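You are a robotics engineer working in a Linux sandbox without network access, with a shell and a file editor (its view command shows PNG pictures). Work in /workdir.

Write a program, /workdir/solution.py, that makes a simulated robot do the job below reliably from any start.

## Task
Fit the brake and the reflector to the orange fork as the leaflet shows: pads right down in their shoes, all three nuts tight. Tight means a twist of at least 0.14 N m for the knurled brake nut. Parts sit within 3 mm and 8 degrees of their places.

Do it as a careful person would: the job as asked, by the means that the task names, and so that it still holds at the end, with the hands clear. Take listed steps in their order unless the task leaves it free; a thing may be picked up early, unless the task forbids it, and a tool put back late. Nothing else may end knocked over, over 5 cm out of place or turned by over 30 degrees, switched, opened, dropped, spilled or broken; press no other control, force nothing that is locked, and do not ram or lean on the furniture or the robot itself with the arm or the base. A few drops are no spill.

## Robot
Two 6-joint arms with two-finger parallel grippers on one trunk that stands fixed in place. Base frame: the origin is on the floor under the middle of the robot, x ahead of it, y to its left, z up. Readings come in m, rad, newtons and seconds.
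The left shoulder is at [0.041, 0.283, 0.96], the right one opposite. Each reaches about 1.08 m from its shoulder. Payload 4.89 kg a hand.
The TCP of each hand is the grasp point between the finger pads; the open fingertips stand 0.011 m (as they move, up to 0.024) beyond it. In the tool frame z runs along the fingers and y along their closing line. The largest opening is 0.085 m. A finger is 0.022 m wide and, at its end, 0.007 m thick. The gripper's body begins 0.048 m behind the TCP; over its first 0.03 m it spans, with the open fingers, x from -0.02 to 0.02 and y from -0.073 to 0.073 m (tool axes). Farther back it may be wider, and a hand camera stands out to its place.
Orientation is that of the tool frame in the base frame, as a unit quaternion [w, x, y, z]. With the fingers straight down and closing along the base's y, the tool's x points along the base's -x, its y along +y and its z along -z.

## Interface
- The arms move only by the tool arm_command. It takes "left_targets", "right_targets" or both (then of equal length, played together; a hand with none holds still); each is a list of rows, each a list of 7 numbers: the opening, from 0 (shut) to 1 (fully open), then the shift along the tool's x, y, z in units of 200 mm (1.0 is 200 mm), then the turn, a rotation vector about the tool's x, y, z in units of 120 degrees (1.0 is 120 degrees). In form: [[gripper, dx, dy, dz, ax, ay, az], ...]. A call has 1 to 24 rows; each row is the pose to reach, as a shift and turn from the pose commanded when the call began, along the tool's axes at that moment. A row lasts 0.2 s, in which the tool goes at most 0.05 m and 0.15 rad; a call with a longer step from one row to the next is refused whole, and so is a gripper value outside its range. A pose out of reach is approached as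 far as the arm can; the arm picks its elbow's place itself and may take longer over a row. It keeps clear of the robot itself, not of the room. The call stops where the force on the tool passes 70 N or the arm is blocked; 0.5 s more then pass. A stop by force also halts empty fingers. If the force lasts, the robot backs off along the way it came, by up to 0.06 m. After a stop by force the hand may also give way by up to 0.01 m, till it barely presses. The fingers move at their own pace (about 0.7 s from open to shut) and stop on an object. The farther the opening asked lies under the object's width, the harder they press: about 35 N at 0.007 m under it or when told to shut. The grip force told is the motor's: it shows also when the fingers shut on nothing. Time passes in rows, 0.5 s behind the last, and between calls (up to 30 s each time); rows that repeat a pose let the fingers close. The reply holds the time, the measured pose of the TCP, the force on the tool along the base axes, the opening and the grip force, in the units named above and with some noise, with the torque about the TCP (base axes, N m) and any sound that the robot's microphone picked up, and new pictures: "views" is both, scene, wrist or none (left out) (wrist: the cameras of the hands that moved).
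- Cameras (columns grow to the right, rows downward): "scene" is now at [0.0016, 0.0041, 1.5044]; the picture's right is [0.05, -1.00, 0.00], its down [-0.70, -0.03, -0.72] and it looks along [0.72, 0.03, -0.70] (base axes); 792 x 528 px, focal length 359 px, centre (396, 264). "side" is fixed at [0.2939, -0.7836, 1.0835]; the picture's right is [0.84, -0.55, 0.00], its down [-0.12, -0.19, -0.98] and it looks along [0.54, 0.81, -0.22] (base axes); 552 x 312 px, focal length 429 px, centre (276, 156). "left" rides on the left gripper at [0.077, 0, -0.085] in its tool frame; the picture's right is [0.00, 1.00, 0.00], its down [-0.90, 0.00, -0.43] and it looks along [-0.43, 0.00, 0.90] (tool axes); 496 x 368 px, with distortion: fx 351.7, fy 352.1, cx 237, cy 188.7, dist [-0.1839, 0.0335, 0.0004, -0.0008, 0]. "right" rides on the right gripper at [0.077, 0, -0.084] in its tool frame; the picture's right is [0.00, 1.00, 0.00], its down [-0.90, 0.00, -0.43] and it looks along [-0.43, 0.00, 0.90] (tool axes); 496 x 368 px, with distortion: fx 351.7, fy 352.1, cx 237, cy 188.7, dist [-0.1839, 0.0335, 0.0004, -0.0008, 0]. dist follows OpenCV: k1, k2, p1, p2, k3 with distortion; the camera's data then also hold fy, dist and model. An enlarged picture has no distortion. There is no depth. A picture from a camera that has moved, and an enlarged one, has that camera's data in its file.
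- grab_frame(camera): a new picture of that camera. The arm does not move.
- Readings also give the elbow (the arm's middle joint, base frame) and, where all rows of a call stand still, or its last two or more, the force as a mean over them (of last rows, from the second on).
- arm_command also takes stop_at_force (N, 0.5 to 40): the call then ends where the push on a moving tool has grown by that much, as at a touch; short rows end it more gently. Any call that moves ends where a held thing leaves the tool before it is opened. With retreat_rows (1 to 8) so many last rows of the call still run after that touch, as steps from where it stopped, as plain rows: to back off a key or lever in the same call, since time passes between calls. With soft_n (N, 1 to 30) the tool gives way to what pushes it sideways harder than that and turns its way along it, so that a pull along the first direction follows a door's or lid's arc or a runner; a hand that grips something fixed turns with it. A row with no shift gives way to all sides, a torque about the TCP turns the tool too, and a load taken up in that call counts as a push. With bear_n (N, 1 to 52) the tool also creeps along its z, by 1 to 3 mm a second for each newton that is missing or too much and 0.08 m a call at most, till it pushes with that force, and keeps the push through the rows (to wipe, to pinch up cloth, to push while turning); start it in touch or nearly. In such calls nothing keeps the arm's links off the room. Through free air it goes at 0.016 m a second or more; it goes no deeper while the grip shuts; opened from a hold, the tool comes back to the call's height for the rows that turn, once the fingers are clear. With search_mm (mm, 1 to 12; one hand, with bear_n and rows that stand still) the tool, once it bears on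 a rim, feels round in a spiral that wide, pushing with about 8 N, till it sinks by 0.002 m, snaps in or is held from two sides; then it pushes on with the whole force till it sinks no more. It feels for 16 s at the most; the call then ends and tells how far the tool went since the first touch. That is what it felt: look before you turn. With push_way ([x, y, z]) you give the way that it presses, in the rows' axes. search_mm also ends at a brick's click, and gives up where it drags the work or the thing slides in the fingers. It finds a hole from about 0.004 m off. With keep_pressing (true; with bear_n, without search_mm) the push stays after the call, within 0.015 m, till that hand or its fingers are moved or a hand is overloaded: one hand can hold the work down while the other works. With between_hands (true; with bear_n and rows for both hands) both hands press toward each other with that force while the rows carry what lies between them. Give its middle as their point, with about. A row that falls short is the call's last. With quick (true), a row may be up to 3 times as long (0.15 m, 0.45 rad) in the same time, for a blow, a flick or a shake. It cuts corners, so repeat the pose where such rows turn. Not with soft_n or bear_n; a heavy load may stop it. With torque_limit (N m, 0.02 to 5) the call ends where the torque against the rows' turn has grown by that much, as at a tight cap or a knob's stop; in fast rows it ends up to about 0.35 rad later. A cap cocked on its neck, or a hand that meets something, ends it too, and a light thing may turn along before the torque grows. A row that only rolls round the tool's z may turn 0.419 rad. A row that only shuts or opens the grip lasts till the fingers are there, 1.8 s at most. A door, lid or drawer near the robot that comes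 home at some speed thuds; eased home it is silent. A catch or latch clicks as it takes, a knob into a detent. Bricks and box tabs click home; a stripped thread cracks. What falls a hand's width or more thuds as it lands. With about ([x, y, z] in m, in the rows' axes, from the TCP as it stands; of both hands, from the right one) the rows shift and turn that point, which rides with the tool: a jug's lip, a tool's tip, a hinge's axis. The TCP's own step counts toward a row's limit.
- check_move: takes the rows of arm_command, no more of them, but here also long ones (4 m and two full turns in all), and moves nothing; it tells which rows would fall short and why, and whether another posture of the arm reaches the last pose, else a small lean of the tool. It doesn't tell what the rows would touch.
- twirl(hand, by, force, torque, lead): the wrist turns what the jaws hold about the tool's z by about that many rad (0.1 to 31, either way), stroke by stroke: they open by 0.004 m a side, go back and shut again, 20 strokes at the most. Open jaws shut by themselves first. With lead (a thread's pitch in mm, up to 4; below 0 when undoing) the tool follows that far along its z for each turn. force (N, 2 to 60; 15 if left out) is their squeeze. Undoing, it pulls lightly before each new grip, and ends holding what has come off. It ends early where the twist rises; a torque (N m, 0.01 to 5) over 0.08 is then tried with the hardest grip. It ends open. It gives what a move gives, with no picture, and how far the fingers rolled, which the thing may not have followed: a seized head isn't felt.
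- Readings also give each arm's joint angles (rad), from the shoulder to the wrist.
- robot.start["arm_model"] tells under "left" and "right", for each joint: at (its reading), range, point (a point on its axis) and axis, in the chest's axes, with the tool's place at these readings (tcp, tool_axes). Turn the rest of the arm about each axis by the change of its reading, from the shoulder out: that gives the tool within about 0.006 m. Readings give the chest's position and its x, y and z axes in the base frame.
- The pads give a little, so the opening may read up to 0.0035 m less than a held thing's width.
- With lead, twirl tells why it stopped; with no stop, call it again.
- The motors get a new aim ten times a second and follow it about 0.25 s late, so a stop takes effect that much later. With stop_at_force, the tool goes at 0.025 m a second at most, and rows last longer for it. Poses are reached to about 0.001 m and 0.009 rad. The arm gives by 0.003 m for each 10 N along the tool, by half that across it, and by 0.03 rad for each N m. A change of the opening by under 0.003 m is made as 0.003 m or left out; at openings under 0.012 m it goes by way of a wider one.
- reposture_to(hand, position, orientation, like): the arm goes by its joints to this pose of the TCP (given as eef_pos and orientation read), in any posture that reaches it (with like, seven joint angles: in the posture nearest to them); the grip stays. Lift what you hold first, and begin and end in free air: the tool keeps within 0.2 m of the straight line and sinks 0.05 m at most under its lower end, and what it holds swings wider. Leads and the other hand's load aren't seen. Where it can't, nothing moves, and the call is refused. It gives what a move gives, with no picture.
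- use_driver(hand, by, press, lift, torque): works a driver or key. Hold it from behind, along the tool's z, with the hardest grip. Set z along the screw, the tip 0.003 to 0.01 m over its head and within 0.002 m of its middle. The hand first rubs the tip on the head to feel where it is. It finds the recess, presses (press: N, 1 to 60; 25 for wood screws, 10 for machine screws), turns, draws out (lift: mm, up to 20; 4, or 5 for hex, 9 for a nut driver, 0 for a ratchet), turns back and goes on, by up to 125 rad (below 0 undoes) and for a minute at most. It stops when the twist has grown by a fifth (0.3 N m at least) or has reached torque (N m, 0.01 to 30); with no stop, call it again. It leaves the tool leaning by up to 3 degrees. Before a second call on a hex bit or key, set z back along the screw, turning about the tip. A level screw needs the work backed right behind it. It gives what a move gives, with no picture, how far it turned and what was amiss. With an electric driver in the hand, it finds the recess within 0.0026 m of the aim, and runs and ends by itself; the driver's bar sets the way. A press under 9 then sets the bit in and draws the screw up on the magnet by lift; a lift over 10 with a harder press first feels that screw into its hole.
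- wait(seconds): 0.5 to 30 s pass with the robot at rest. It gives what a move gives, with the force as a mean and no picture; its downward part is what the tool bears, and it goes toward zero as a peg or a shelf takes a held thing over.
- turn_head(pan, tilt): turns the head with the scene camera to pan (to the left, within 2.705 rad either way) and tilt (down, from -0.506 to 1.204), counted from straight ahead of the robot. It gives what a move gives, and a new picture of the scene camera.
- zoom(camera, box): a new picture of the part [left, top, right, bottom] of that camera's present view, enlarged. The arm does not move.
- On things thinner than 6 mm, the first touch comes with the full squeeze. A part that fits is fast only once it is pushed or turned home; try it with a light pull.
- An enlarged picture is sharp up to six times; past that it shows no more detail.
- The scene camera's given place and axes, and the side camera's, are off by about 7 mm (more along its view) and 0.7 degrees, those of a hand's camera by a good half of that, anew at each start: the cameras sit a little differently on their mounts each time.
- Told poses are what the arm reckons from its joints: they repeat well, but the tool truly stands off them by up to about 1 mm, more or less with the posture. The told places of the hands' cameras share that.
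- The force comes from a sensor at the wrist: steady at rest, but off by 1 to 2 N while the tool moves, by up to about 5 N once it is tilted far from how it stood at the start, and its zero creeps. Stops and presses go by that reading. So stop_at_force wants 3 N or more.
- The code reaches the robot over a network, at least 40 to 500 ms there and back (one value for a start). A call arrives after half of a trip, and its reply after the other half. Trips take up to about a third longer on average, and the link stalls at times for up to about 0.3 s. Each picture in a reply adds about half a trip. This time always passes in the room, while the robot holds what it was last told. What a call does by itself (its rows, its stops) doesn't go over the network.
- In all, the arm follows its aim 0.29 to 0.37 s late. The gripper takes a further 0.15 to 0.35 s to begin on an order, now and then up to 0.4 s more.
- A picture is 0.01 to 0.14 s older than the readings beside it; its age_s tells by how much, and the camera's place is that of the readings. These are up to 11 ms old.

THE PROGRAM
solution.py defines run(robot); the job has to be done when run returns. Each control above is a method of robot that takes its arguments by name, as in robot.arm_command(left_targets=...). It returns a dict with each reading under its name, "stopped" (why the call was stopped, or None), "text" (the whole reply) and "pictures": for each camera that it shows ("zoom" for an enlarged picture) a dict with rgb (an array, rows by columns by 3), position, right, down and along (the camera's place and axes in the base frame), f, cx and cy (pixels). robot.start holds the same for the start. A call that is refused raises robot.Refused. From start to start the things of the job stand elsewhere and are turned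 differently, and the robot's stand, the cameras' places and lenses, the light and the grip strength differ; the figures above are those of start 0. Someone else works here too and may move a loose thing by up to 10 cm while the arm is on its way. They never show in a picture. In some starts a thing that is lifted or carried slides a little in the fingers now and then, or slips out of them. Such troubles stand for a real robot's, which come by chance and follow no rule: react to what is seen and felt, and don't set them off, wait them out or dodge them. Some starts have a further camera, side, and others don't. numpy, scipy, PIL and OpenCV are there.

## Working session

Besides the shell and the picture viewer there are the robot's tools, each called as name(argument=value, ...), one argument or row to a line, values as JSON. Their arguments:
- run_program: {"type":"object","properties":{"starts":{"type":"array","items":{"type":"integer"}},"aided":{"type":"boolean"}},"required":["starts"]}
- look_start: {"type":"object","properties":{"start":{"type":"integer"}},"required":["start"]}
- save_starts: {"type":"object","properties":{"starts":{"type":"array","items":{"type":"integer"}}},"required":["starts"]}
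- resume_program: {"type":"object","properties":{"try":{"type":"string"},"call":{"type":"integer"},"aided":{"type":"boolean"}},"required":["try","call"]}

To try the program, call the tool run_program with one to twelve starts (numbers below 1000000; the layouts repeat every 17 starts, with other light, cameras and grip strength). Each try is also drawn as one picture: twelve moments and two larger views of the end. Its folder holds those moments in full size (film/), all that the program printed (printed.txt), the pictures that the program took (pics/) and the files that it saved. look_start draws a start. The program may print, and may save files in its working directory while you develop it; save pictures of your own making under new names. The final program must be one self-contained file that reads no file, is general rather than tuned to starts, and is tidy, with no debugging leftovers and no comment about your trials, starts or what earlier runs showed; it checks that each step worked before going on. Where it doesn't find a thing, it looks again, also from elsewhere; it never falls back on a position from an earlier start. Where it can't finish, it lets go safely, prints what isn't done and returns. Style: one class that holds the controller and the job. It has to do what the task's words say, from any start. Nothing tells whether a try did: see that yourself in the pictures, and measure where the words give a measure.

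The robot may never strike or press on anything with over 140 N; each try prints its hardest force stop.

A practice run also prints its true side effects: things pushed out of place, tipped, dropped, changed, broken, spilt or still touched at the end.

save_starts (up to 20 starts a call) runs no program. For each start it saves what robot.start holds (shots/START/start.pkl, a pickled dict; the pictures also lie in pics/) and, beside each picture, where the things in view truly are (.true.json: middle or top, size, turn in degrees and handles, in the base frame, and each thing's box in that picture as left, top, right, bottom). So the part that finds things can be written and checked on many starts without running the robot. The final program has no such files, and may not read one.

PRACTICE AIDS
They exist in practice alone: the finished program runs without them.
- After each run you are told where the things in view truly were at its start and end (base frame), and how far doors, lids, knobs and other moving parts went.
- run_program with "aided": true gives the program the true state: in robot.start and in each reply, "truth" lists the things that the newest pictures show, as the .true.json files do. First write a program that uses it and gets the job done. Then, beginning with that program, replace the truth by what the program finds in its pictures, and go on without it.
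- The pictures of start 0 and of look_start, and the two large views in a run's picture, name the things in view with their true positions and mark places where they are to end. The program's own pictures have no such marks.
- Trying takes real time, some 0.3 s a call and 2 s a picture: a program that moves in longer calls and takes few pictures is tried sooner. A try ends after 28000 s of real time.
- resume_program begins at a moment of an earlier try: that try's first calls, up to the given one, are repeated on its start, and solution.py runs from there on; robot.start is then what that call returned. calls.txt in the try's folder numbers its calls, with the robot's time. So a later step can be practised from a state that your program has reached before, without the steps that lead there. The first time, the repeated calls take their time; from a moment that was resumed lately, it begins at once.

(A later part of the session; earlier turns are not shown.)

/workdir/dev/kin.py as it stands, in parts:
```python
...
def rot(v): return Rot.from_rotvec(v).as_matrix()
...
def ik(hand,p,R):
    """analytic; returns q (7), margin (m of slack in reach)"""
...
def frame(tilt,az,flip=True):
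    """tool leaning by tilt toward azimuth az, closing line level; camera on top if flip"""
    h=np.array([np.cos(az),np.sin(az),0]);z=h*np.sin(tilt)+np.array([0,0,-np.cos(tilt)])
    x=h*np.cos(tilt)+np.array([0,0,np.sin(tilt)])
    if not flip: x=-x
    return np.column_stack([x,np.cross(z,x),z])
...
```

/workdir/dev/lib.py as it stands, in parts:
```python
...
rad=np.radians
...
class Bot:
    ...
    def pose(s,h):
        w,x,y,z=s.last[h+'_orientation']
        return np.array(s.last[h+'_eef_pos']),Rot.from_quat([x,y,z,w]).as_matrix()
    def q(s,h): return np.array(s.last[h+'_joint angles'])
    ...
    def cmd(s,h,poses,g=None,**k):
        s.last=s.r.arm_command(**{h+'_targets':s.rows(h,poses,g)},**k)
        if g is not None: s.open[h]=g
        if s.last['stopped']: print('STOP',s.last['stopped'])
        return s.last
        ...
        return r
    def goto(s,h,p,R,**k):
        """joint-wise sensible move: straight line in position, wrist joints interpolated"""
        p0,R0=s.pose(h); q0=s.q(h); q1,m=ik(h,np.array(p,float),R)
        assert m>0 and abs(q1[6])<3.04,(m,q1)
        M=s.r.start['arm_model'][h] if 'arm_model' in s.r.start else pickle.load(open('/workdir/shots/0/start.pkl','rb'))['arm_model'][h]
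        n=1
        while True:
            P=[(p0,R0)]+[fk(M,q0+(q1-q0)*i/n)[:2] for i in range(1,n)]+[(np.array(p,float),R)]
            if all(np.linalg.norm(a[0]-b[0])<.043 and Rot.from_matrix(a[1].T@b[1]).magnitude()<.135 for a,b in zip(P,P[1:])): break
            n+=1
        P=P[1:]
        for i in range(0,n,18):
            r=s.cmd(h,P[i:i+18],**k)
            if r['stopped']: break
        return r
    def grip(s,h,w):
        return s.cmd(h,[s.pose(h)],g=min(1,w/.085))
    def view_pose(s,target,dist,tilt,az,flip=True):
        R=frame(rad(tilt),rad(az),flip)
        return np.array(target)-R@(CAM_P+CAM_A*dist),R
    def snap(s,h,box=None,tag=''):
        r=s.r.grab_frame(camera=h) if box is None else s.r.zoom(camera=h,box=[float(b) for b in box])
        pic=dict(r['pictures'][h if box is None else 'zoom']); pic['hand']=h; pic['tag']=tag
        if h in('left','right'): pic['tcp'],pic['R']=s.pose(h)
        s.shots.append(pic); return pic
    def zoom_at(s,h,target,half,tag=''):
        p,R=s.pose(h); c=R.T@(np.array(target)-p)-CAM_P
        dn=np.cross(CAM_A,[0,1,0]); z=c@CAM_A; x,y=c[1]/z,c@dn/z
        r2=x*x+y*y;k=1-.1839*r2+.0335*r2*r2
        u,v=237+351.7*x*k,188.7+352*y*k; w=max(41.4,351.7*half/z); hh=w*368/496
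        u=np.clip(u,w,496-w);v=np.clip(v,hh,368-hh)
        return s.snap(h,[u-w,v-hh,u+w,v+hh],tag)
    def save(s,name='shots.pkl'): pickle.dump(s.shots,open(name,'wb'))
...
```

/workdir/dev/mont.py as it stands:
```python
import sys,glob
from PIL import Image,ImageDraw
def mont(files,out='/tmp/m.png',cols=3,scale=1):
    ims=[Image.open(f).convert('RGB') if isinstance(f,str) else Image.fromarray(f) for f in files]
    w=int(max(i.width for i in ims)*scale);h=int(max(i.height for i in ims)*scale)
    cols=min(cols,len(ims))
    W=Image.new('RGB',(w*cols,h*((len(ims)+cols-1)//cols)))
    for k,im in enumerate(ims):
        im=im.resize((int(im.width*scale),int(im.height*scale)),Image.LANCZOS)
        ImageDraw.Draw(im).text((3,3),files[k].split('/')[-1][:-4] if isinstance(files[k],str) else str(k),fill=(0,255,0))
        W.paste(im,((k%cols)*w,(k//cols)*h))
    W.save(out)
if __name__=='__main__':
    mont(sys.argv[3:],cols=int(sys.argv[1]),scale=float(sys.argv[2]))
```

View /tmp/m.png

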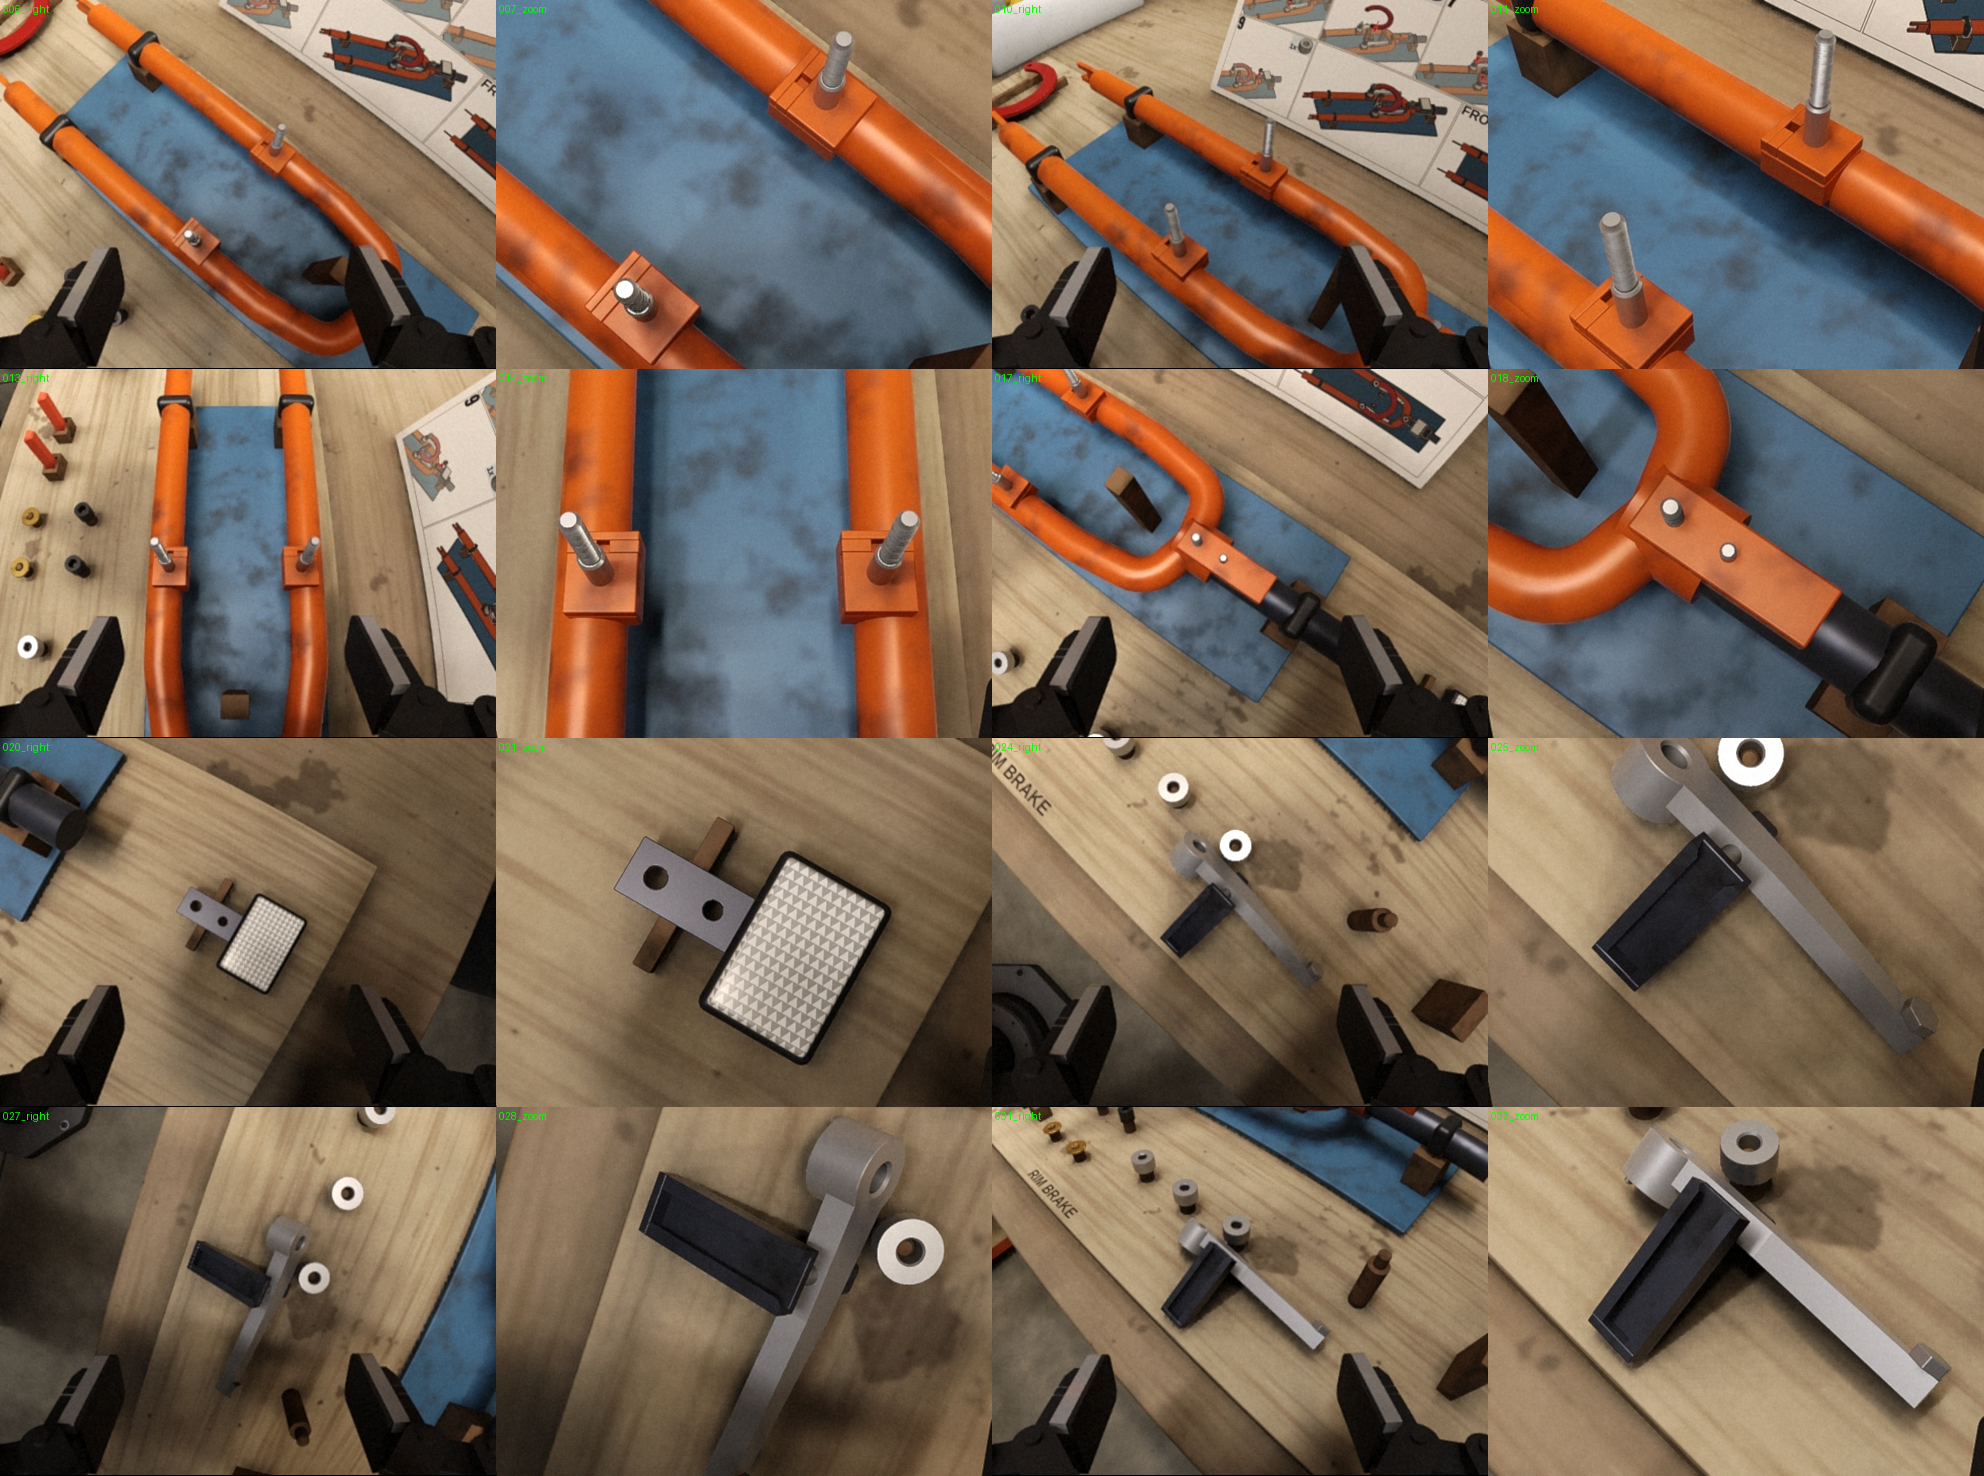

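```bash
cd /workdir/dev; ls ../runs/003_start0; cat > ba.py <<'E'
import numpy as np,cv2,pickle,sys
from scipy.optimize import least_squares
from kin import *
def norm_pts(p,uv):
    K=np.array([[p['f'],0,p['cx']],[0,p.get('fy',p['f']),p['cy']],[0,0,1]])
    return cv2.undistortPointsIter(np.asarray(uv,float).reshape(-1,1,2),K,np.array(p.get('dist',np.zeros(5)),float),None,None,(3,30,1e-9)).reshape(-1,2)
def told(p):
    R=np.column_stack([p['right'],p['down'],p['along']]);U,_,V=np.linalg.svd(R);return np.array(p['position']),U@V
def cam(p,x):
    c,R=told(p);return c+R@x[:3],R@rot(x[3:6])
def matches(S):
    sift=cv2.SIFT_create(contrastThreshold=.015)
    F=[]
    for p in S:
        k,d=sift.detectAndCompute(cv2.cvtColor(p['rgb'],cv2.COLOR_RGB2GRAY),None)
        F.append((norm_pts(p,np.array([a.pt for a in k])+.25),d))
    M=[]
    for i in range(len(S)):
        for j in range(i):
            if np.linalg.norm(np.array(S[i]['position'])-S[j]['position'])<.01: continue
            m=[(a.queryIdx,a.trainIdx) for a,b in cv2.BFMatcher().knnMatch(F[i][1],F[j][1],k=2) if a.distance<.7*b.distance]
            if len(m)>5: m=np.array(m);M.append((i,j,F[i][0][m[:,0]],F[j][0][m[:,1]]))
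    return M
def gap(S,M,x):
    out=[];pts=[]
    for i,j,a,b in M:
        c1,R1=cam(S[i],x);c2,R2=cam(S[j],x)
        d1=np.c_[a,np.ones(len(a))]@R1.T;d2=np.c_[b,np.ones(len(b))]@R2.T
        n=np.cross(d1,d2);nn=np.linalg.norm(n,axis=1)
        out.append(n@(c2-c1)/nn); t=np.einsum('ij,ij->i',np.cross(c2-c1,d2),n)/nn**2;pts.append(c1+d1*t[:,None])
    return np.concatenate(out),np.concatenate(pts)
def calibrate(S,verbose=True):
    M=matches(S);x=np.zeros(6)
    g,P=gap(S,M,x);ok=(abs(g)<.012)&(P[:,2]>.72)&(P[:,2]<1.0)
    for sc in(3,1,.3):
        x=least_squares(lambda x:np.r_[gap(S,M,x)[0][ok]*1000,x[:3]*20,x[3:]*10],x,loss='cauchy',f_scale=sc,x_scale=.003).x
    g,P=gap(S,M,x)
    if verbose:
        print('n',ok.sum(),'x',np.round(x[:3]*1000,2),np.round(np.degrees(x[3:]),3),'med',np.median(abs(g[ok]))*1000)
        k=0
        for i,j,a,b in M:
            gg=g[k:k+len(a)][ok[k:k+len(a)]];k+=len(a)
            if len(gg)>8 and verbose>1: print(i,j,len(gg),'%.2f %.2f'%(np.median(gg)*1000,np.median(abs(gg-np.median(gg)))*1000))
        h,e=np.histogram(P[ok&(abs(g)<.0005),2],np.arange(.725,.745,.001));print(h)
    return x
if __name__=='__main__':
    S=pickle.load(open(sys.argv[1],'rb'));calibrate(S,2)
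E
python3 ba.py ../runs/003_start0/shots.pkl
```

```text
calls.txt
film
film.png
pics
printed.txt
shots.pkl
solution.py
n 637 x [  0.67  -0.65 -10.22] [0.109 0.043 0.31 ] med 0.28497053541462886
2 0 147 -0.00 0.22
3 0 14 0.03 0.34
4 0 90 -0.02 0.27
4 1 10 0.21 0.24
4 2 63 0.08 0.30
4 3 14 -0.01 0.26
5 1 10 -0.20 0.67
6 0 9 0.08 0.24
6 2 9 0.05 0.14
10 6 12 -0.09 0.25
12 10 36 -0.00 0.33
13 10 11 0.09 0.45
13 11 15 -0.04 1.08
14 10 54 -0.18 0.31
14 11 10 -0.26 0.12
14 12 15 -0.06 0.18
15 10 16 -0.08 0.25
15 11 19 -0.13 0.16
[ 0  0  1  2  3 13  5  0  1  0  1  0  3 16 84 22  1  3  6  3]
```

```bash
cd /workdir; cat > solution.py <<'E'
import sys; sys.path.insert(0,'/workdir/dev')
from lib import *
def run(robot):
    b=Bot(robot)
    def tour(h,L):
        for tgt,half,views in L:
            for d,t,a in views:
                p,R=b.view_pose(tgt,d,t,a)
                try: b.goto(h,p,R)
                except AssertionError as e: print('skip',e); continue
                b.snap(h,[0,0,496,368],'wide')
                for hf in half: b.zoom_at(h,tgt,hf,'z')
    h='left'
    b.goto(h,(.62,.25,1.0),frame(rad(20),rad(-45)))
    tour(h,[((.885,.309,.756),[.09],[(.22,25,-30),(.2,55,-30)]),
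            ((.73,.344,.752),[.07],[(.2,25,-90),(.2,55,-20),(.2,55,-100),(.2,45,60),(.2,30,130),(.2,-15,-90),(.2,-20,20)]),
            ((.71,.13,.785),[.02,.045],[(.17,25,-90),(.17,65,-40)]),
            ((.70,.03,.753),[.02],[(.15,25,-90),(.17,65,-40)]),
            ((.755,.03,.76),[.02],[(.15,25,-90),(.17,65,-40)]),
            ((.725,-.085,.76),[.02],[(.15,25,-90),(.17,65,-40)]),
            ((.885,-.035,.82),[.07],[(.2,25,-90),(.2,70,-40)])])
    b.goto(h,(.55,.35,1.05),frame(rad(20),rad(-45)))
    h='right'
    b.goto(h,(.62,-.25,1.0),frame(rad(20),rad(45)))
    p,R=b.view_pose((1.04,-.1,.80),.25,65,35); b.goto(h,p,R); b.snap(h,[0,0,496,368],'leaf')
    b.save()
E
```

```text
(no output)
```

run_program(
  starts=[0],
)

```text
start 0: the program crashed; ended at 28 s after 18 calls; force stops 0; side effects: br board is still touched; picture: runs/004_start0/film.png
truly, at the start (base frame, m): cradle brake arm middle [0.73, 0.344, 0.743], turned 16.0 degrees; clamp brake arm middle [0.689, -0.214, 0.745], turned -92.0 degrees; brake pad middle [0.71, 0.13, 0.769], turned -90.0 degrees; boss washer middle [0.7, 0.03, 0.752], turned -90.0 degrees; booster sleeve middle [0.755, 0.03, 0.757], turned -90.0 degrees; brake pad middle [0.71, 0.085, 0.769], turned -90.0 degrees; boss washer middle [0.7, -0.018, 0.752], turned -90.0 degrees; booster sleeve middle [0.755, -0.018, 0.757], turned -90.0 degrees; brake booster middle [0.885, 0.309, 0.753], turned -90.0 degrees; white reflector middle [0.885, -0.393, 0.754], turned -90.0 degrees; knurled brake nut middle [0.725, -0.085, 0.756], turned -90.0 degrees; knurled brake nut middle [0.725, -0.135, 0.756], turned -90.0 degrees; knurled brake nut middle [0.726, -0.185, 0.756], turned -83.0 degrees
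truly, at the end (base frame, m): cradle brake arm middle [0.718, 0.35, 0.742], turned -16.0 degrees; clamp brake arm middle [0.69, -0.221, 0.745], turned -92.0 degrees; brake pad middle [0.715, 0.123, 0.769], turned -91.0 degrees; boss washer middle [0.704, 0.023, 0.752], turned -91.0 degrees; booster sleeve middle [0.759, 0.022, 0.757], turned -91.0 degrees; brake pad middle [0.714, 0.078, 0.769], turned -91.0 degrees; boss washer middle [0.703, -0.025, 0.752], turned -91.0 degrees; booster sleeve middle [0.758, -0.026, 0.757], turned -91.0 degrees; brake booster middle [0.892, 0.3, 0.753], turned -91.0 degrees; white reflector middle [0.884, -0.402, 0.754], turned -91.0 degrees; knurled brake nut middle [0.728, -0.092, 0.756], turned -91.0 degrees; knurled brake nut middle [0.727, -0.142, 0.756], turned -91.0 degrees; knurled brake nut middle [0.727, -0.192, 0.756], turned -84.0 degrees; laundry crate middle [1.04, 0.535, 0.775], turned 180.0 degrees; yellow jersey middle [1.05, 0.526, 0.769], its own corners (two of the hem, then the upper outer ends) [[1.055, 0.607, 0.736], [1.073, 0.531, 0.735], [0.952, 0.51, 0.735], [1.123, 0.587, 0.737]], the middle of its top edge [0.997, 0.434, 0.736], 17% lying open; brake board middle [0.813, -0.043, 0.759], turned -91.0 degrees
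Traceback (most recent call last):
  File "solution.py", line 15, in run
    tour(h,[((.885,.309,.756),[.09],[(.22,25,-30),(.2,55,-30)]),
    ~~~~^^^^^^^^^^^^^^^^^^^^^^^^^^^^^^^^^^^^^^^^^^^^^^^^^^^^^^^^
  File "solution.py", line 9, in tour
    try: b.goto(h,p,R)
         ~~~~~~^^^^^^^
  File "/workdir/dev/lib.py", line 43, in goto
    r=s.cmd(h,P[i:i+18],**k)
  File "/workdir/dev/lib.py", line 18, in cmd
    s.last=s.r.arm_command(**{h+'_targets':s.rows(h,poses,g)},**k)
           ~~~~~~~~~~~~~~~^^^^^^^^^^^^^^^^^^^^^^^^^^^^^^^^^^^^^^^^
Refused: row 1 steps farther than a row can; nothing moved
```

```bash
cd /workdir; cat runs/004_start0/printed.txt | head; cat runs/004_start0/calls.txt; python3 dev/mont.py 4 1 $(ls runs/004_start0/pics/*.png | tail -n +5)
```

```text
Traceback (most recent call last):
  File "solution.py", line 15, in run
    tour(h,[((.885,.309,.756),[.09],[(.22,25,-30),(.2,55,-30)]),
    ~~~~^^^^^^^^^^^^^^^^^^^^^^^^^^^^^^^^^^^^^^^^^^^^^^^^^^^^^^^^
1 4.5 s arm_command
2 6.8 s arm_command
3 7.2 s zoom
4 7.6 s zoom
5 9.7 s arm_command
6 10.0 s zoom
7 10.5 s zoom
8 13.6 s arm_command
9 13.9 s zoom
10 14.4 s zoom
11 17.9 s arm_command
12 18.2 s zoom
13 18.6 s zoom
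14 22.4 s arm_command
15 22.6 s zoom
16 23.1 s zoom
17 27.9 s arm_command
```

View /tmp/m.png

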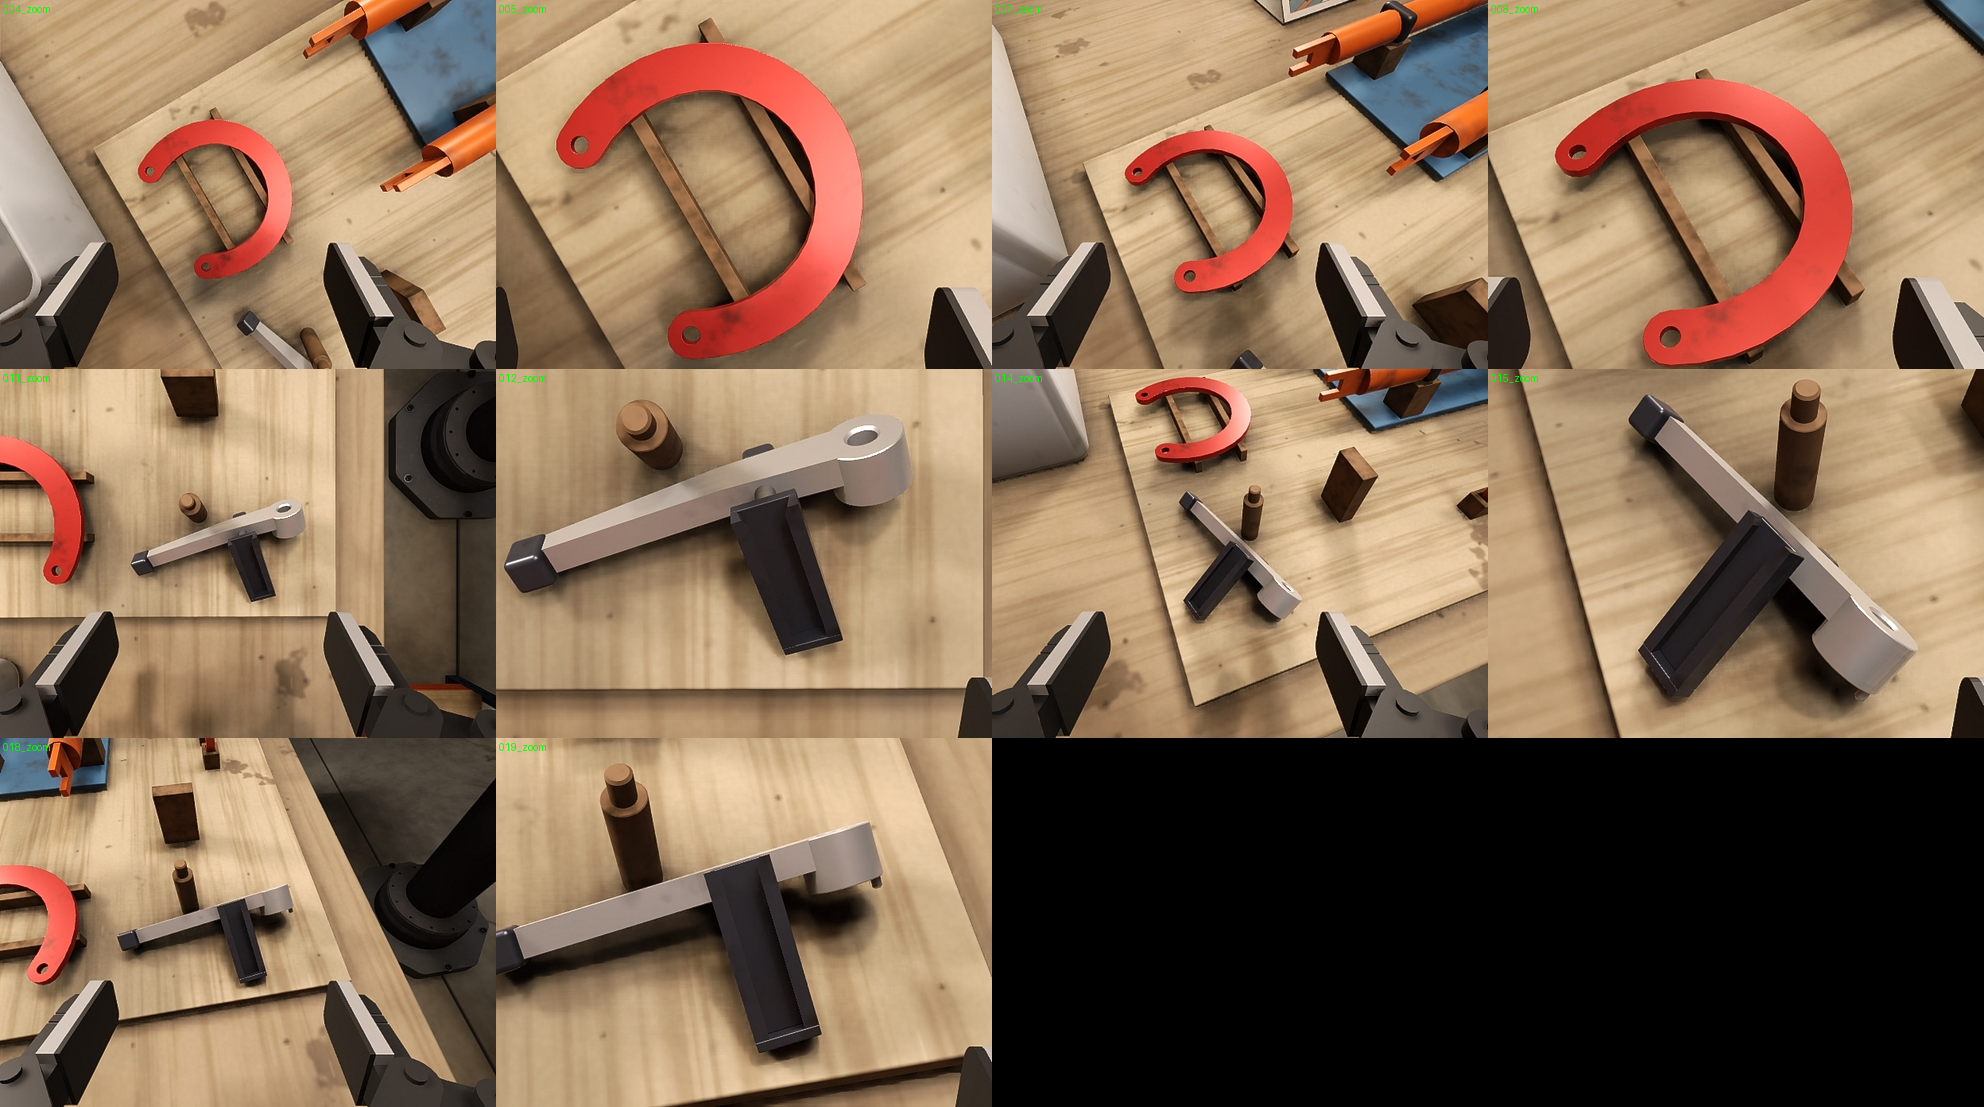

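View /workdir/runs/004_start0/film.png

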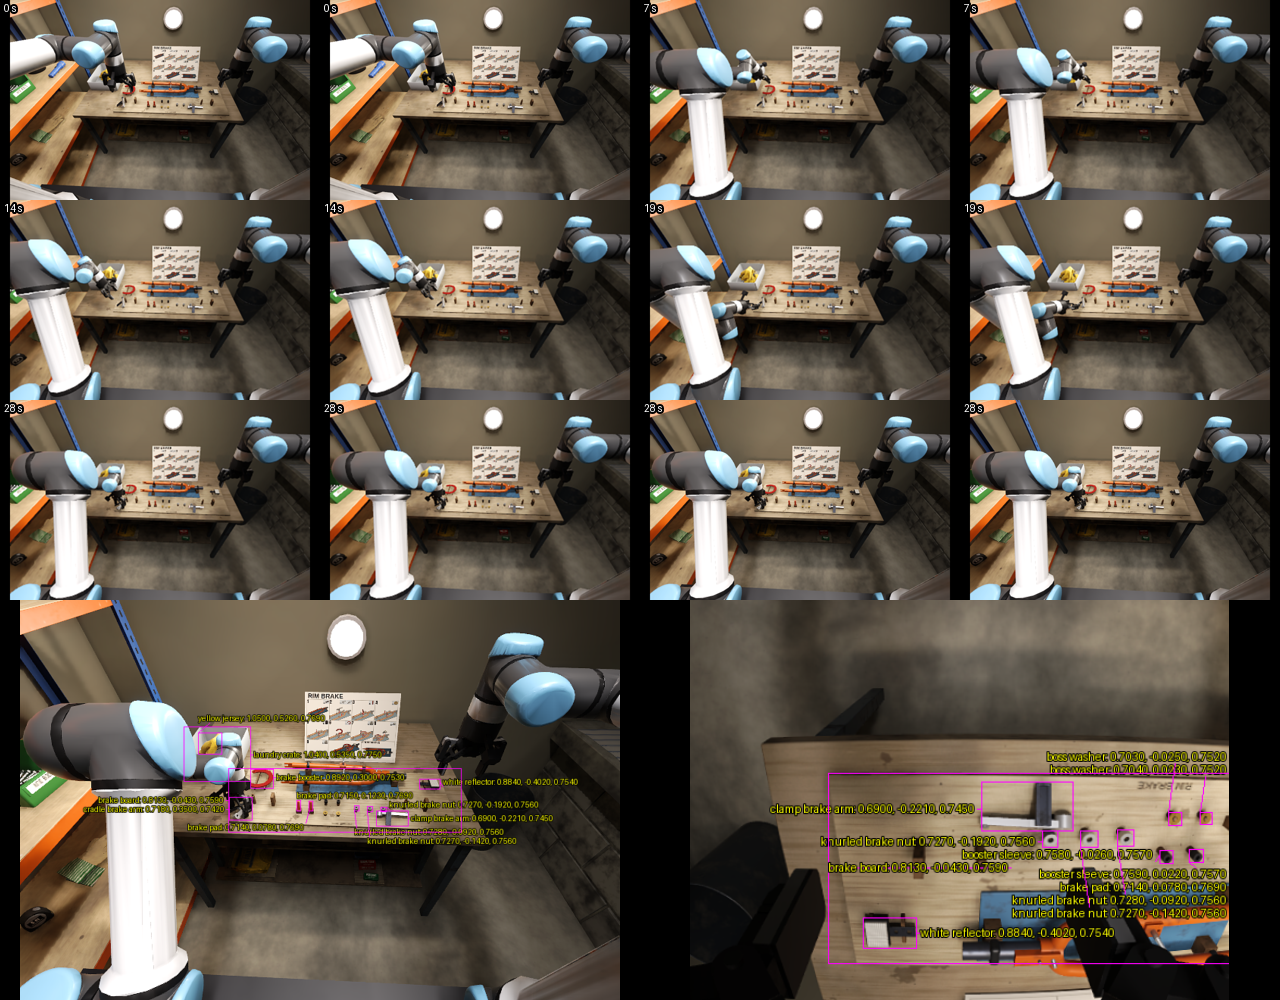

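```bash
cd /workdir/dev; python3 - <<'E'
import re
s=open('lib.py').read()
a=s.index("    def goto(");b=s.index("    def grip(")
s=s[:a]+'''    def goto(s,h,p,R,**k):
        p=np.array(p,float); p0,R0=s.pose(h); q1,m=ik(h,p,R)
        assert m>0 and abs(q1[6])<3.04,(m,q1)
        def split(R):
            z=R[:,2]; ax=np.cross([0,0,-1.],z); n=np.linalg.norm(ax)
            v=ax*np.arctan2(n,-z[2])/max(n,1e-9); F=rot(-v)@R
            return v,np.arctan2(F[1,0],F[0,0])
        (v0,a0),(v1,a1)=split(R0),split(R)
        D=np.diag([1.,-1,-1])
        best=None
        for kk in(0,-1,1):
            da=(a1-a0+np.pi)%(2*np.pi)-np.pi+2*np.pi*kk
            n=int(max(1,np.ceil(np.linalg.norm(p-p0)/.04),np.ceil((np.linalg.norm(v1-v0)+abs(da))/.135)))
            P=[(p0+(p-p0)*i/n,rot(v0+(v1-v0)*i/n)@rot([0,0,a0+da*i/n])@D) for i in range(1,n+1)]
            Q=np.array([s.q(h)[6]]+[ik(h,*x)[0][6] for x in P])
            if abs(np.diff(Q)).max()<1.5: best=P;break
        assert best is not None,'no way'
        for i in range(0,n,22):
            r=s.cmd(h,P[i:i+22],**k)
            if r['stopped']: break
        return r
    def settle(s,h,p,R,n=2,tol=.0002):
        for i in range(n):
            p0,R0=s.pose(h)
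            if np.linalg.norm(p-p0)<tol and Rot.from_matrix(R0.T@R).magnitude()<.003: break
            s.cmd(h,[(p,R)])
'''+s[b:]
open('lib.py','w').write(s)
E
cd ..; cat > solution.py <<'E'
import sys; sys.path.insert(0,'/workdir/dev')
from lib import *
def run(robot):
    b=Bot(robot)
    T={t['name']:np.array(t['centre']) for t in robot.start['truth']}
    for h,name,sg in(('left','cradle brake arm',-1),('right','clamp brake arm',1)):
        tgt=T[name]+[0,0,.01]
        for d,t,a in[(.26,25,40),(.24,48,35),(.24,45,100),(.24,-5,100),(.24,-5,35)]:
            p,R=b.view_pose(tgt,d,t,a*sg)
            try: b.goto(h,p,R)
            except AssertionError as e: print('skip',e); continue
            if d>.25: b.snap(h,[0,0,496,368],'wide')
            b.zoom_at(h,tgt,.095,name)
        b.goto(h,p+[-.1,-sg*.05,.1],R)
    b.save()
E
```

```text
(no output)
```

run_program(
  starts=[2,3,4,5,6,7,12,14],
  aided=true,
)

```text
start 2: the program ran to its end; ended at 43 s after 24 calls; force stops 0; side effects: none; picture: runs/005_start2/film.png
truly, at the start (base frame, m): cradle brake arm middle [0.792, 0.508, 0.743], turned 44.0 degrees; clamp brake arm middle [0.712, -0.169, 0.742], turned 48.0 degrees; brake pad middle [0.76, 0.28, 0.769], turned -90.0 degrees; boss washer middle [0.75, 0.18, 0.752], turned -90.0 degrees; booster sleeve middle [0.805, 0.18, 0.757], turned -90.0 degrees; brake pad middle [0.76, 0.235, 0.769], turned -90.0 degrees; boss washer middle [0.75, 0.132, 0.752], turned -90.0 degrees; booster sleeve middle [0.805, 0.132, 0.757], turned -90.0 degrees; brake booster middle [0.935, 0.459, 0.753], turned -90.0 degrees; white reflector middle [0.935, -0.243, 0.754], turned -90.0 degrees; knurled brake nut middle [0.775, 0.065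, 0.756], turned -90.0 degrees; knurled brake nut middle [0.775, 0.015, 0.756], turned -90.0 degrees; knurled brake nut middle [0.775, -0.035, 0.756], turned -90.0 degrees
truly, at the end (base frame, m): cradle brake arm middle [0.792, 0.508, 0.743], turned 44.0 degrees; clamp brake arm middle [0.712, -0.169, 0.742], turned 48.0 degrees; brake pad middle [0.76, 0.28, 0.769], turned -90.0 degrees; boss washer middle [0.75, 0.18, 0.752], turned -90.0 degrees; booster sleeve middle [0.805, 0.18, 0.757], turned -90.0 degrees; brake pad middle [0.76, 0.235, 0.769], turned -90.0 degrees; boss washer middle [0.75, 0.132, 0.752], turned -90.0 degrees; booster sleeve middle [0.805, 0.132, 0.757], turned -90.0 degrees; brake booster middle [0.935, 0.459, 0.753], turned -90.0 degrees; white reflector middle [0.935, -0.243, 0.754], turned -90.0 degrees; knurled brake nut middle [0.775, 0.065, 0.756], turned -90.0 degrees; knurled brake nut middle [0.775, 0.015, 0.756], turned -90.0 degrees; knurled brake nut middle [0.775, -0.035, 0.756], turned -90.0 degrees; torch middle [0.889, 0.944, 0.97], turned 1.0 degrees

start 3: the program ran to its end; ended at 34 s after 24 calls; force stops 0; side effects: none; picture: runs/005_start3/film.png
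truly, at the start (base frame, m): cradle brake arm middle [0.804, 0.413, 0.743], turned 159.0 degrees; clamp brake arm middle [0.715, -0.052, 0.741], turned -99.0 degrees; brake pad middle [0.76, 0.23, 0.769], turned -90.0 degrees; boss washer middle [0.75, 0.13, 0.752], turned -90.0 degrees; booster sleeve middle [0.805, 0.13, 0.757], turned -90.0 degrees; brake pad middle [0.76, 0.185, 0.769], turned -90.0 degrees; boss washer middle [0.75, 0.082, 0.752], turned -90.0 degrees; booster sleeve middle [0.805, 0.082, 0.757], turned -90.0 degrees; brake booster middle [0.935, 0.409, 0.753], turned -90.0 degrees; white reflector middle [0.935, -0.293, 0.754], turned -90.0 degrees; knurled brake nut middle [0.775, 0.015, 0.756], turned -90.0 degrees; knurled brake nut middle [0.775, -0.035, 0.756], turned -90.0 degrees; knurled brake nut middle [0.775, -0.085, 0.756], turned -90.0 degrees; brake board middle [0.86, 0.065, 0.759], turned -90.0 degrees; fork jig middle [0.935, 0.062, 0.793], turned -90.0 degrees
truly, at the end (base frame, m): cradle brake arm middle [0.804, 0.413, 0.743], turned 159.0 degrees; clamp brake arm middle [0.715, -0.052, 0.741], turned -99.0 degrees; brake pad middle [0.76, 0.23, 0.769], turned -90.0 degrees; boss washer middle [0.75, 0.13, 0.752], turned -90.0 degrees; booster sleeve middle [0.805, 0.13, 0.757], turned -90.0 degrees; brake pad middle [0.76, 0.185, 0.769], turned -90.0 degrees; boss washer middle [0.75, 0.082, 0.752], turned -90.0 degrees; booster sleeve middle [0.805, 0.082, 0.757], turned -90.0 degrees; brake booster middle [0.935, 0.409, 0.753], turned -90.0 degrees; white reflector middle [0.935, -0.293, 0.754], turned -90.0 degrees; knurled brake nut middle [0.775, 0.015, 0.756], turned -90.0 degrees; knurled brake nut middle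 [0.775, -0.035, 0.756], turned -90.0 degrees; knurled brake nut middle [0.775, -0.085, 0.756], turned -90.0 degrees; brake board middle [0.86, 0.065, 0.759], turned -90.0 degrees; fork jig middle [0.935, 0.062, 0.793], turned -90.0 degrees

start 4: the program ran to its end; ended at 36 s after 24 calls; force stops 0; side effects: none; picture: runs/005_start4/film.png
truly, at the start (base frame, m): cradle brake arm middle [0.727, 0.475, 0.741], turned -132.0 degrees; clamp brake arm middle [0.805, -0.233, 0.745], turned 22.0 degrees; brake pad middle [0.76, 0.28, 0.769], turned -90.0 degrees; boss washer middle [0.75, 0.18, 0.752], turned -90.0 degrees; booster sleeve middle [0.805, 0.18, 0.757], turned -90.0 degrees; brake pad middle [0.76, 0.235, 0.769], turned -90.0 degrees; boss washer middle [0.75, 0.132, 0.752], turned -90.0 degrees; booster sleeve middle [0.805, 0.132, 0.757], turned -90.0 degrees; brake booster middle [0.935, 0.459, 0.753], turned -90.0 degrees; white reflector middle [0.935, -0.243, 0.754], turned -90.0 degrees; knurled brake nut middle [0.775, 0.065, 0.756], turned -90.0 degrees; knurled brake nut middle [0.775, 0.015, 0.756], turned -90.0 degrees; knurled brake nut middle [0.775, -0.035, 0.756], turned -90.0 degrees; brake board middle [0.86, 0.115, 0.759], turned -90.0 degrees
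truly, at the end (base frame, m): cradle brake arm middle [0.727, 0.475, 0.741], turned -132.0 degrees; clamp brake arm middle [0.805, -0.233, 0.745], turned 22.0 degrees; brake pad middle [0.76, 0.28, 0.769], turned -90.0 degrees; boss washer middle [0.75, 0.18, 0.752], turned -90.0 degrees; booster sleeve middle [0.805, 0.18, 0.757], turned -90.0 degrees; brake pad middle [0.76, 0.235, 0.769], turned -90.0 degrees; boss washer middle [0.75, 0.132, 0.752], turned -90.0 degrees; booster sleeve middle [0.805, 0.132, 0.757], turned -90.0 degrees; brake booster middle [0.935, 0.459, 0.753], turned -90.0 degrees; white reflector middle [0.935, -0.243, 0.754], turned -90.0 degrees; knurled brake nut middle [0.775, 0.065, 0.756], turned -90.0 degrees; knurled brake nut middle [0.775, 0.015, 0.756], turned -90.0 degrees; knurled brake nut middle [0.775, -0.035, 0.756], turned -90.0 degrees

start 5: the program ran to its end; ended at 35 s after 24 calls; force stops 0; side effects: none; picture: runs/005_start5/film.png
truly, at the start (base frame, m): cradle brake arm middle [0.76, 0.319, 0.743], turned 78.0 degrees; clamp brake arm middle [0.861, -0.406, 0.738], turned 100.0 degrees; brake pad middle [0.76, 0.18, 0.769], turned -90.0 degrees; boss washer middle [0.75, 0.08, 0.752], turned -90.0 degrees; booster sleeve middle [0.805, 0.08, 0.757], turned -90.0 degrees; brake pad middle [0.76, 0.135, 0.769], turned -90.0 degrees; boss washer middle [0.75, 0.032, 0.752], turned -90.0 degrees; booster sleeve middle [0.805, 0.032, 0.757], turned -90.0 degrees; brake booster middle [0.935, 0.359, 0.753], turned -90.0 degrees; white reflector middle [0.935, -0.343, 0.754], turned -90.0 degrees; knurled brake nut middle [0.775, -0.035, 0.756], turned -90.0 degrees; knurled brake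 nut middle [0.775, -0.085, 0.756], turned -90.0 degrees; knurled brake nut middle [0.775, -0.135, 0.756], turned -90.0 degrees
truly, at the end (base frame, m): cradle brake arm middle [0.76, 0.319, 0.743], turned 78.0 degrees; clamp brake arm middle [0.861, -0.406, 0.738], turned 100.0 degrees; brake pad middle [0.76, 0.18, 0.769], turned -90.0 degrees; boss washer middle [0.75, 0.08, 0.752], turned -90.0 degrees; booster sleeve middle [0.805, 0.08, 0.757], turned -90.0 degrees; brake pad middle [0.76, 0.135, 0.769], turned -90.0 degrees; boss washer middle [0.75, 0.032, 0.752], turned -90.0 degrees; booster sleeve middle [0.805, 0.032, 0.757], turned -90.0 degrees; brake booster middle [0.935, 0.359, 0.753], turned -90.0 degrees; white reflector middle [0.935, -0.343, 0.754], turned -90.0 degrees; knurled brake nut middle [0.775, -0.035, 0.756], turned -90.0 degrees; knurled brake nut middle [0.775, -0.085, 0.756], turned -90.0 degrees; knurled brake nut middle [0.775, -0.135, 0.756], turned -90.0 degrees; brake board middle [0.86, 0.015, 0.759], turned -90.0 degrees

start 6: the program ran to its end; ended at 43 s after 24 calls; force stops 0; side effects: none; picture: runs/005_start6/film.png
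truly, at the start (base frame, m): cradle brake arm middle [0.797, 0.383, 0.767], turned -147.0 degrees; clamp brake arm middle [0.81, -0.311, 0.745], turned 36.0 degrees; brake pad middle [0.76, 0.23, 0.769], turned -90.0 degrees; boss washer middle [0.75, 0.13, 0.752], turned -90.0 degrees; booster sleeve middle [0.805, 0.13, 0.757], turned -90.0 degrees; brake pad middle [0.76, 0.185, 0.769], turned -90.0 degrees; boss washer middle [0.75, 0.082, 0.752], turned -90.0 degrees; booster sleeve middle [0.805, 0.082, 0.757], turned -90.0 degrees; brake booster middle [0.935, 0.409, 0.753], turned -90.0 degrees; white reflector middle [0.935, -0.293, 0.754], turned -90.0 degrees; knurled brake nut middle [0.775, 0.015, 0.756], turned -90.0 degrees; knurled brake nut middle [0.775, -0.035, 0.756], turned -90.0 degrees; knurled brake nut middle [0.775, -0.085, 0.756], turned -90.0 degrees
truly, at the end (base frame, m): cradle brake arm middle [0.797, 0.383, 0.767], turned -147.0 degrees; clamp brake arm middle [0.81, -0.311, 0.745], turned 36.0 degrees; brake pad middle [0.76, 0.23, 0.769], turned -90.0 degrees; boss washer middle [0.75, 0.13, 0.752], turned -90.0 degrees; booster sleeve middle [0.805, 0.13, 0.757], turned -90.0 degrees; brake pad middle [0.76, 0.185, 0.769], turned -90.0 degrees; boss washer middle [0.75, 0.082, 0.752], turned -90.0 degrees; booster sleeve middle [0.805, 0.082, 0.757], turned -90.0 degrees; brake booster middle [0.935, 0.409, 0.753], turned -90.0 degrees; white reflector middle [0.935, -0.293, 0.754], turned -90.0 degrees; knurled brake nut middle [0.775, 0.015, 0.756], turned -90.0 degrees; knurled brake nut middle [0.775, -0.035, 0.756], turned -90.0 degrees; knurled brake nut middle [0.775, -0.085, 0.756], turned -90.0 degrees

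start 7: the program ran to its end; ended at 37 s after 24 calls; force stops 0; side effects: none; picture: runs/005_start7/film.png
truly, at the start (base frame, m): cradle brake arm middle [0.737, 0.343, 0.77], turned 122.0 degrees; clamp brake arm middle [0.761, -0.267, 0.77], turned -13.0 degrees; brake pad middle [0.71, 0.23, 0.769], turned -90.0 degrees; boss washer middle [0.7, 0.13, 0.752], turned -90.0 degrees; booster sleeve middle [0.755, 0.13, 0.757], turned -90.0 degrees; brake pad middle [0.71, 0.185, 0.769], turned -90.0 degrees; boss washer middle [0.7, 0.082, 0.752], turned -90.0 degrees; booster sleeve middle [0.755, 0.082, 0.757], turned -90.0 degrees; brake booster middle [0.885, 0.409, 0.753], turned -90.0 degrees; white reflector middle [0.885, -0.293, 0.754], turned -90.0 degrees; knurled brake nut middle [0.725, 0.015, 0.756], turned -90.0 degrees; knurled brake nut middle [0.725, -0.035, 0.756], turned -90.0 degrees; knurled brake nut middle [0.725, -0.085, 0.756], turned -90.0 degrees
truly, at the end (base frame, m): cradle brake arm middle [0.737, 0.343, 0.77], turned 122.0 degrees; clamp brake arm middle [0.761, -0.267, 0.77], turned -13.0 degrees; brake pad middle [0.71, 0.23, 0.769], turned -90.0 degrees; boss washer middle [0.7, 0.13, 0.752], turned -90.0 degrees; booster sleeve middle [0.755, 0.13, 0.757], turned -90.0 degrees; brake pad middle [0.71, 0.185, 0.769], turned -90.0 degrees; boss washer middle [0.7, 0.082, 0.752], turned -90.0 degrees; booster sleeve middle [0.755, 0.082, 0.757], turned -90.0 degrees; brake booster middle [0.885, 0.409, 0.753], turned -90.0 degrees; white reflector middle [0.885, -0.293, 0.754], turned -90.0 degrees; knurled brake nut middle [0.725, 0.015, 0.756], turned -90.0 degrees; knurled brake nut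 middle [0.725, -0.035, 0.756], turned -90.0 degrees; knurled brake nut middle [0.725, -0.085, 0.756], turned -90.0 degrees; brake board middle [0.81, 0.065, 0.759], turned -90.0 degrees

start 12: the program ran to its end; ended at 35 s after 24 calls; force stops 0; side effects: none; picture: runs/005_start12/film.png
truly, at the start (base frame, m): cradle brake arm middle [0.785, 0.35, 0.764], turned 91.0 degrees; clamp brake arm middle [0.803, -0.301, 0.772], turned -128.0 degrees; brake pad middle [0.76, 0.18, 0.769], turned -90.0 degrees; boss washer middle [0.75, 0.08, 0.752], turned -90.0 degrees; booster sleeve middle [0.805, 0.08, 0.757], turned -90.0 degrees; brake pad middle [0.76, 0.135, 0.769], turned -90.0 degrees; boss washer middle [0.75, 0.032, 0.752], turned -90.0 degrees; booster sleeve middle [0.805, 0.032, 0.757], turned -90.0 degrees; brake booster middle [0.935, 0.359, 0.753], turned -90.0 degrees; white reflector middle [0.935, -0.343, 0.754], turned -90.0 degrees; knurled brake nut middle [0.775, -0.035, 0.756], turned -90.0 degrees; knurled brake nut middle [0.775, -0.085, 0.756], turned -90.0 degrees; knurled brake nut middle [0.775, -0.135, 0.756], turned -90.0 degrees
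truly, at the end (base frame, m): cradle brake arm middle [0.785, 0.35, 0.764], turned 91.0 degrees; clamp brake arm middle [0.803, -0.301, 0.772], turned -128.0 degrees; brake pad middle [0.76, 0.18, 0.769], turned -90.0 degrees; boss washer middle [0.75, 0.08, 0.752], turned -90.0 degrees; booster sleeve middle [0.805, 0.08, 0.757], turned -90.0 degrees; brake pad middle [0.76, 0.135, 0.769], turned -90.0 degrees; boss washer middle [0.75, 0.032, 0.752], turned -90.0 degrees; booster sleeve middle [0.805, 0.032, 0.757], turned -90.0 degrees; brake booster middle [0.935, 0.359, 0.753], turned -90.0 degrees; white reflector middle [0.935, -0.343, 0.754], turned -90.0 degrees; knurled brake nut middle [0.775, -0.035, 0.756], turned -90.0 degrees; knurled brake nut middle [0.775, -0.085, 0.756], turned -90.0 degrees; knurled brake nut middle [0.775, -0.135, 0.756], turned -90.0 degrees

start 14: the program ran to its end; ended at 36 s after 24 calls; force stops 0; side effects: none; picture: runs/005_start14/film.png
truly, at the start (base frame, m): cradle brake arm middle [0.74, 0.346, 0.769], turned 45.0 degrees; clamp brake arm middle [0.716, -0.28, 0.757], turned 12.0 degrees; brake pad middle [0.71, 0.23, 0.769], turned -90.0 degrees; boss washer middle [0.7, 0.13, 0.752], turned -90.0 degrees; booster sleeve middle [0.755, 0.13, 0.757], turned -90.0 degrees; brake pad middle [0.71, 0.185, 0.769], turned -90.0 degrees; boss washer middle [0.7, 0.082, 0.752], turned -90.0 degrees; booster sleeve middle [0.755, 0.082, 0.757], turned -90.0 degrees; brake booster middle [0.885, 0.409, 0.753], turned -90.0 degrees; white reflector middle [0.885, -0.293, 0.754], turned -90.0 degrees; knurled brake nut middle [0.725, 0.015, 0.756], turned -90.0 degrees; knurled brake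 nut middle [0.725, -0.035, 0.756], turned -90.0 degrees; knurled brake nut middle [0.725, -0.085, 0.756], turned -90.0 degrees; brake board middle [0.81, 0.065, 0.759], turned -90.0 degrees; fork jig middle [0.885, 0.062, 0.793], turned -90.0 degrees
truly, at the end (base frame, m): cradle brake arm middle [0.74, 0.346, 0.769], turned 45.0 degrees; clamp brake arm middle [0.716, -0.28, 0.757], turned 12.0 degrees; brake pad middle [0.71, 0.23, 0.769], turned -90.0 degrees; boss washer middle [0.7, 0.13, 0.752], turned -90.0 degrees; booster sleeve middle [0.755, 0.13, 0.757], turned -90.0 degrees; brake pad middle [0.71, 0.185, 0.769], turned -90.0 degrees; boss washer middle [0.7, 0.082, 0.752], turned -90.0 degrees; booster sleeve middle [0.755, 0.082, 0.757], turned -90.0 degrees; brake booster middle [0.885, 0.409, 0.753], turned -90.0 degrees; white reflector middle [0.885, -0.293, 0.754], turned -90.0 degrees; knurled brake nut middle [0.725, 0.015, 0.756], turned -90.0 degrees; knurled brake nut middle [0.725, -0.035, 0.756], turned -90.0 degrees; knurled brake nut middle [0.725, -0.085, 0.756], turned -90.0 degrees; brake board middle [0.81, 0.065, 0.759], turned -90.0 degrees
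```

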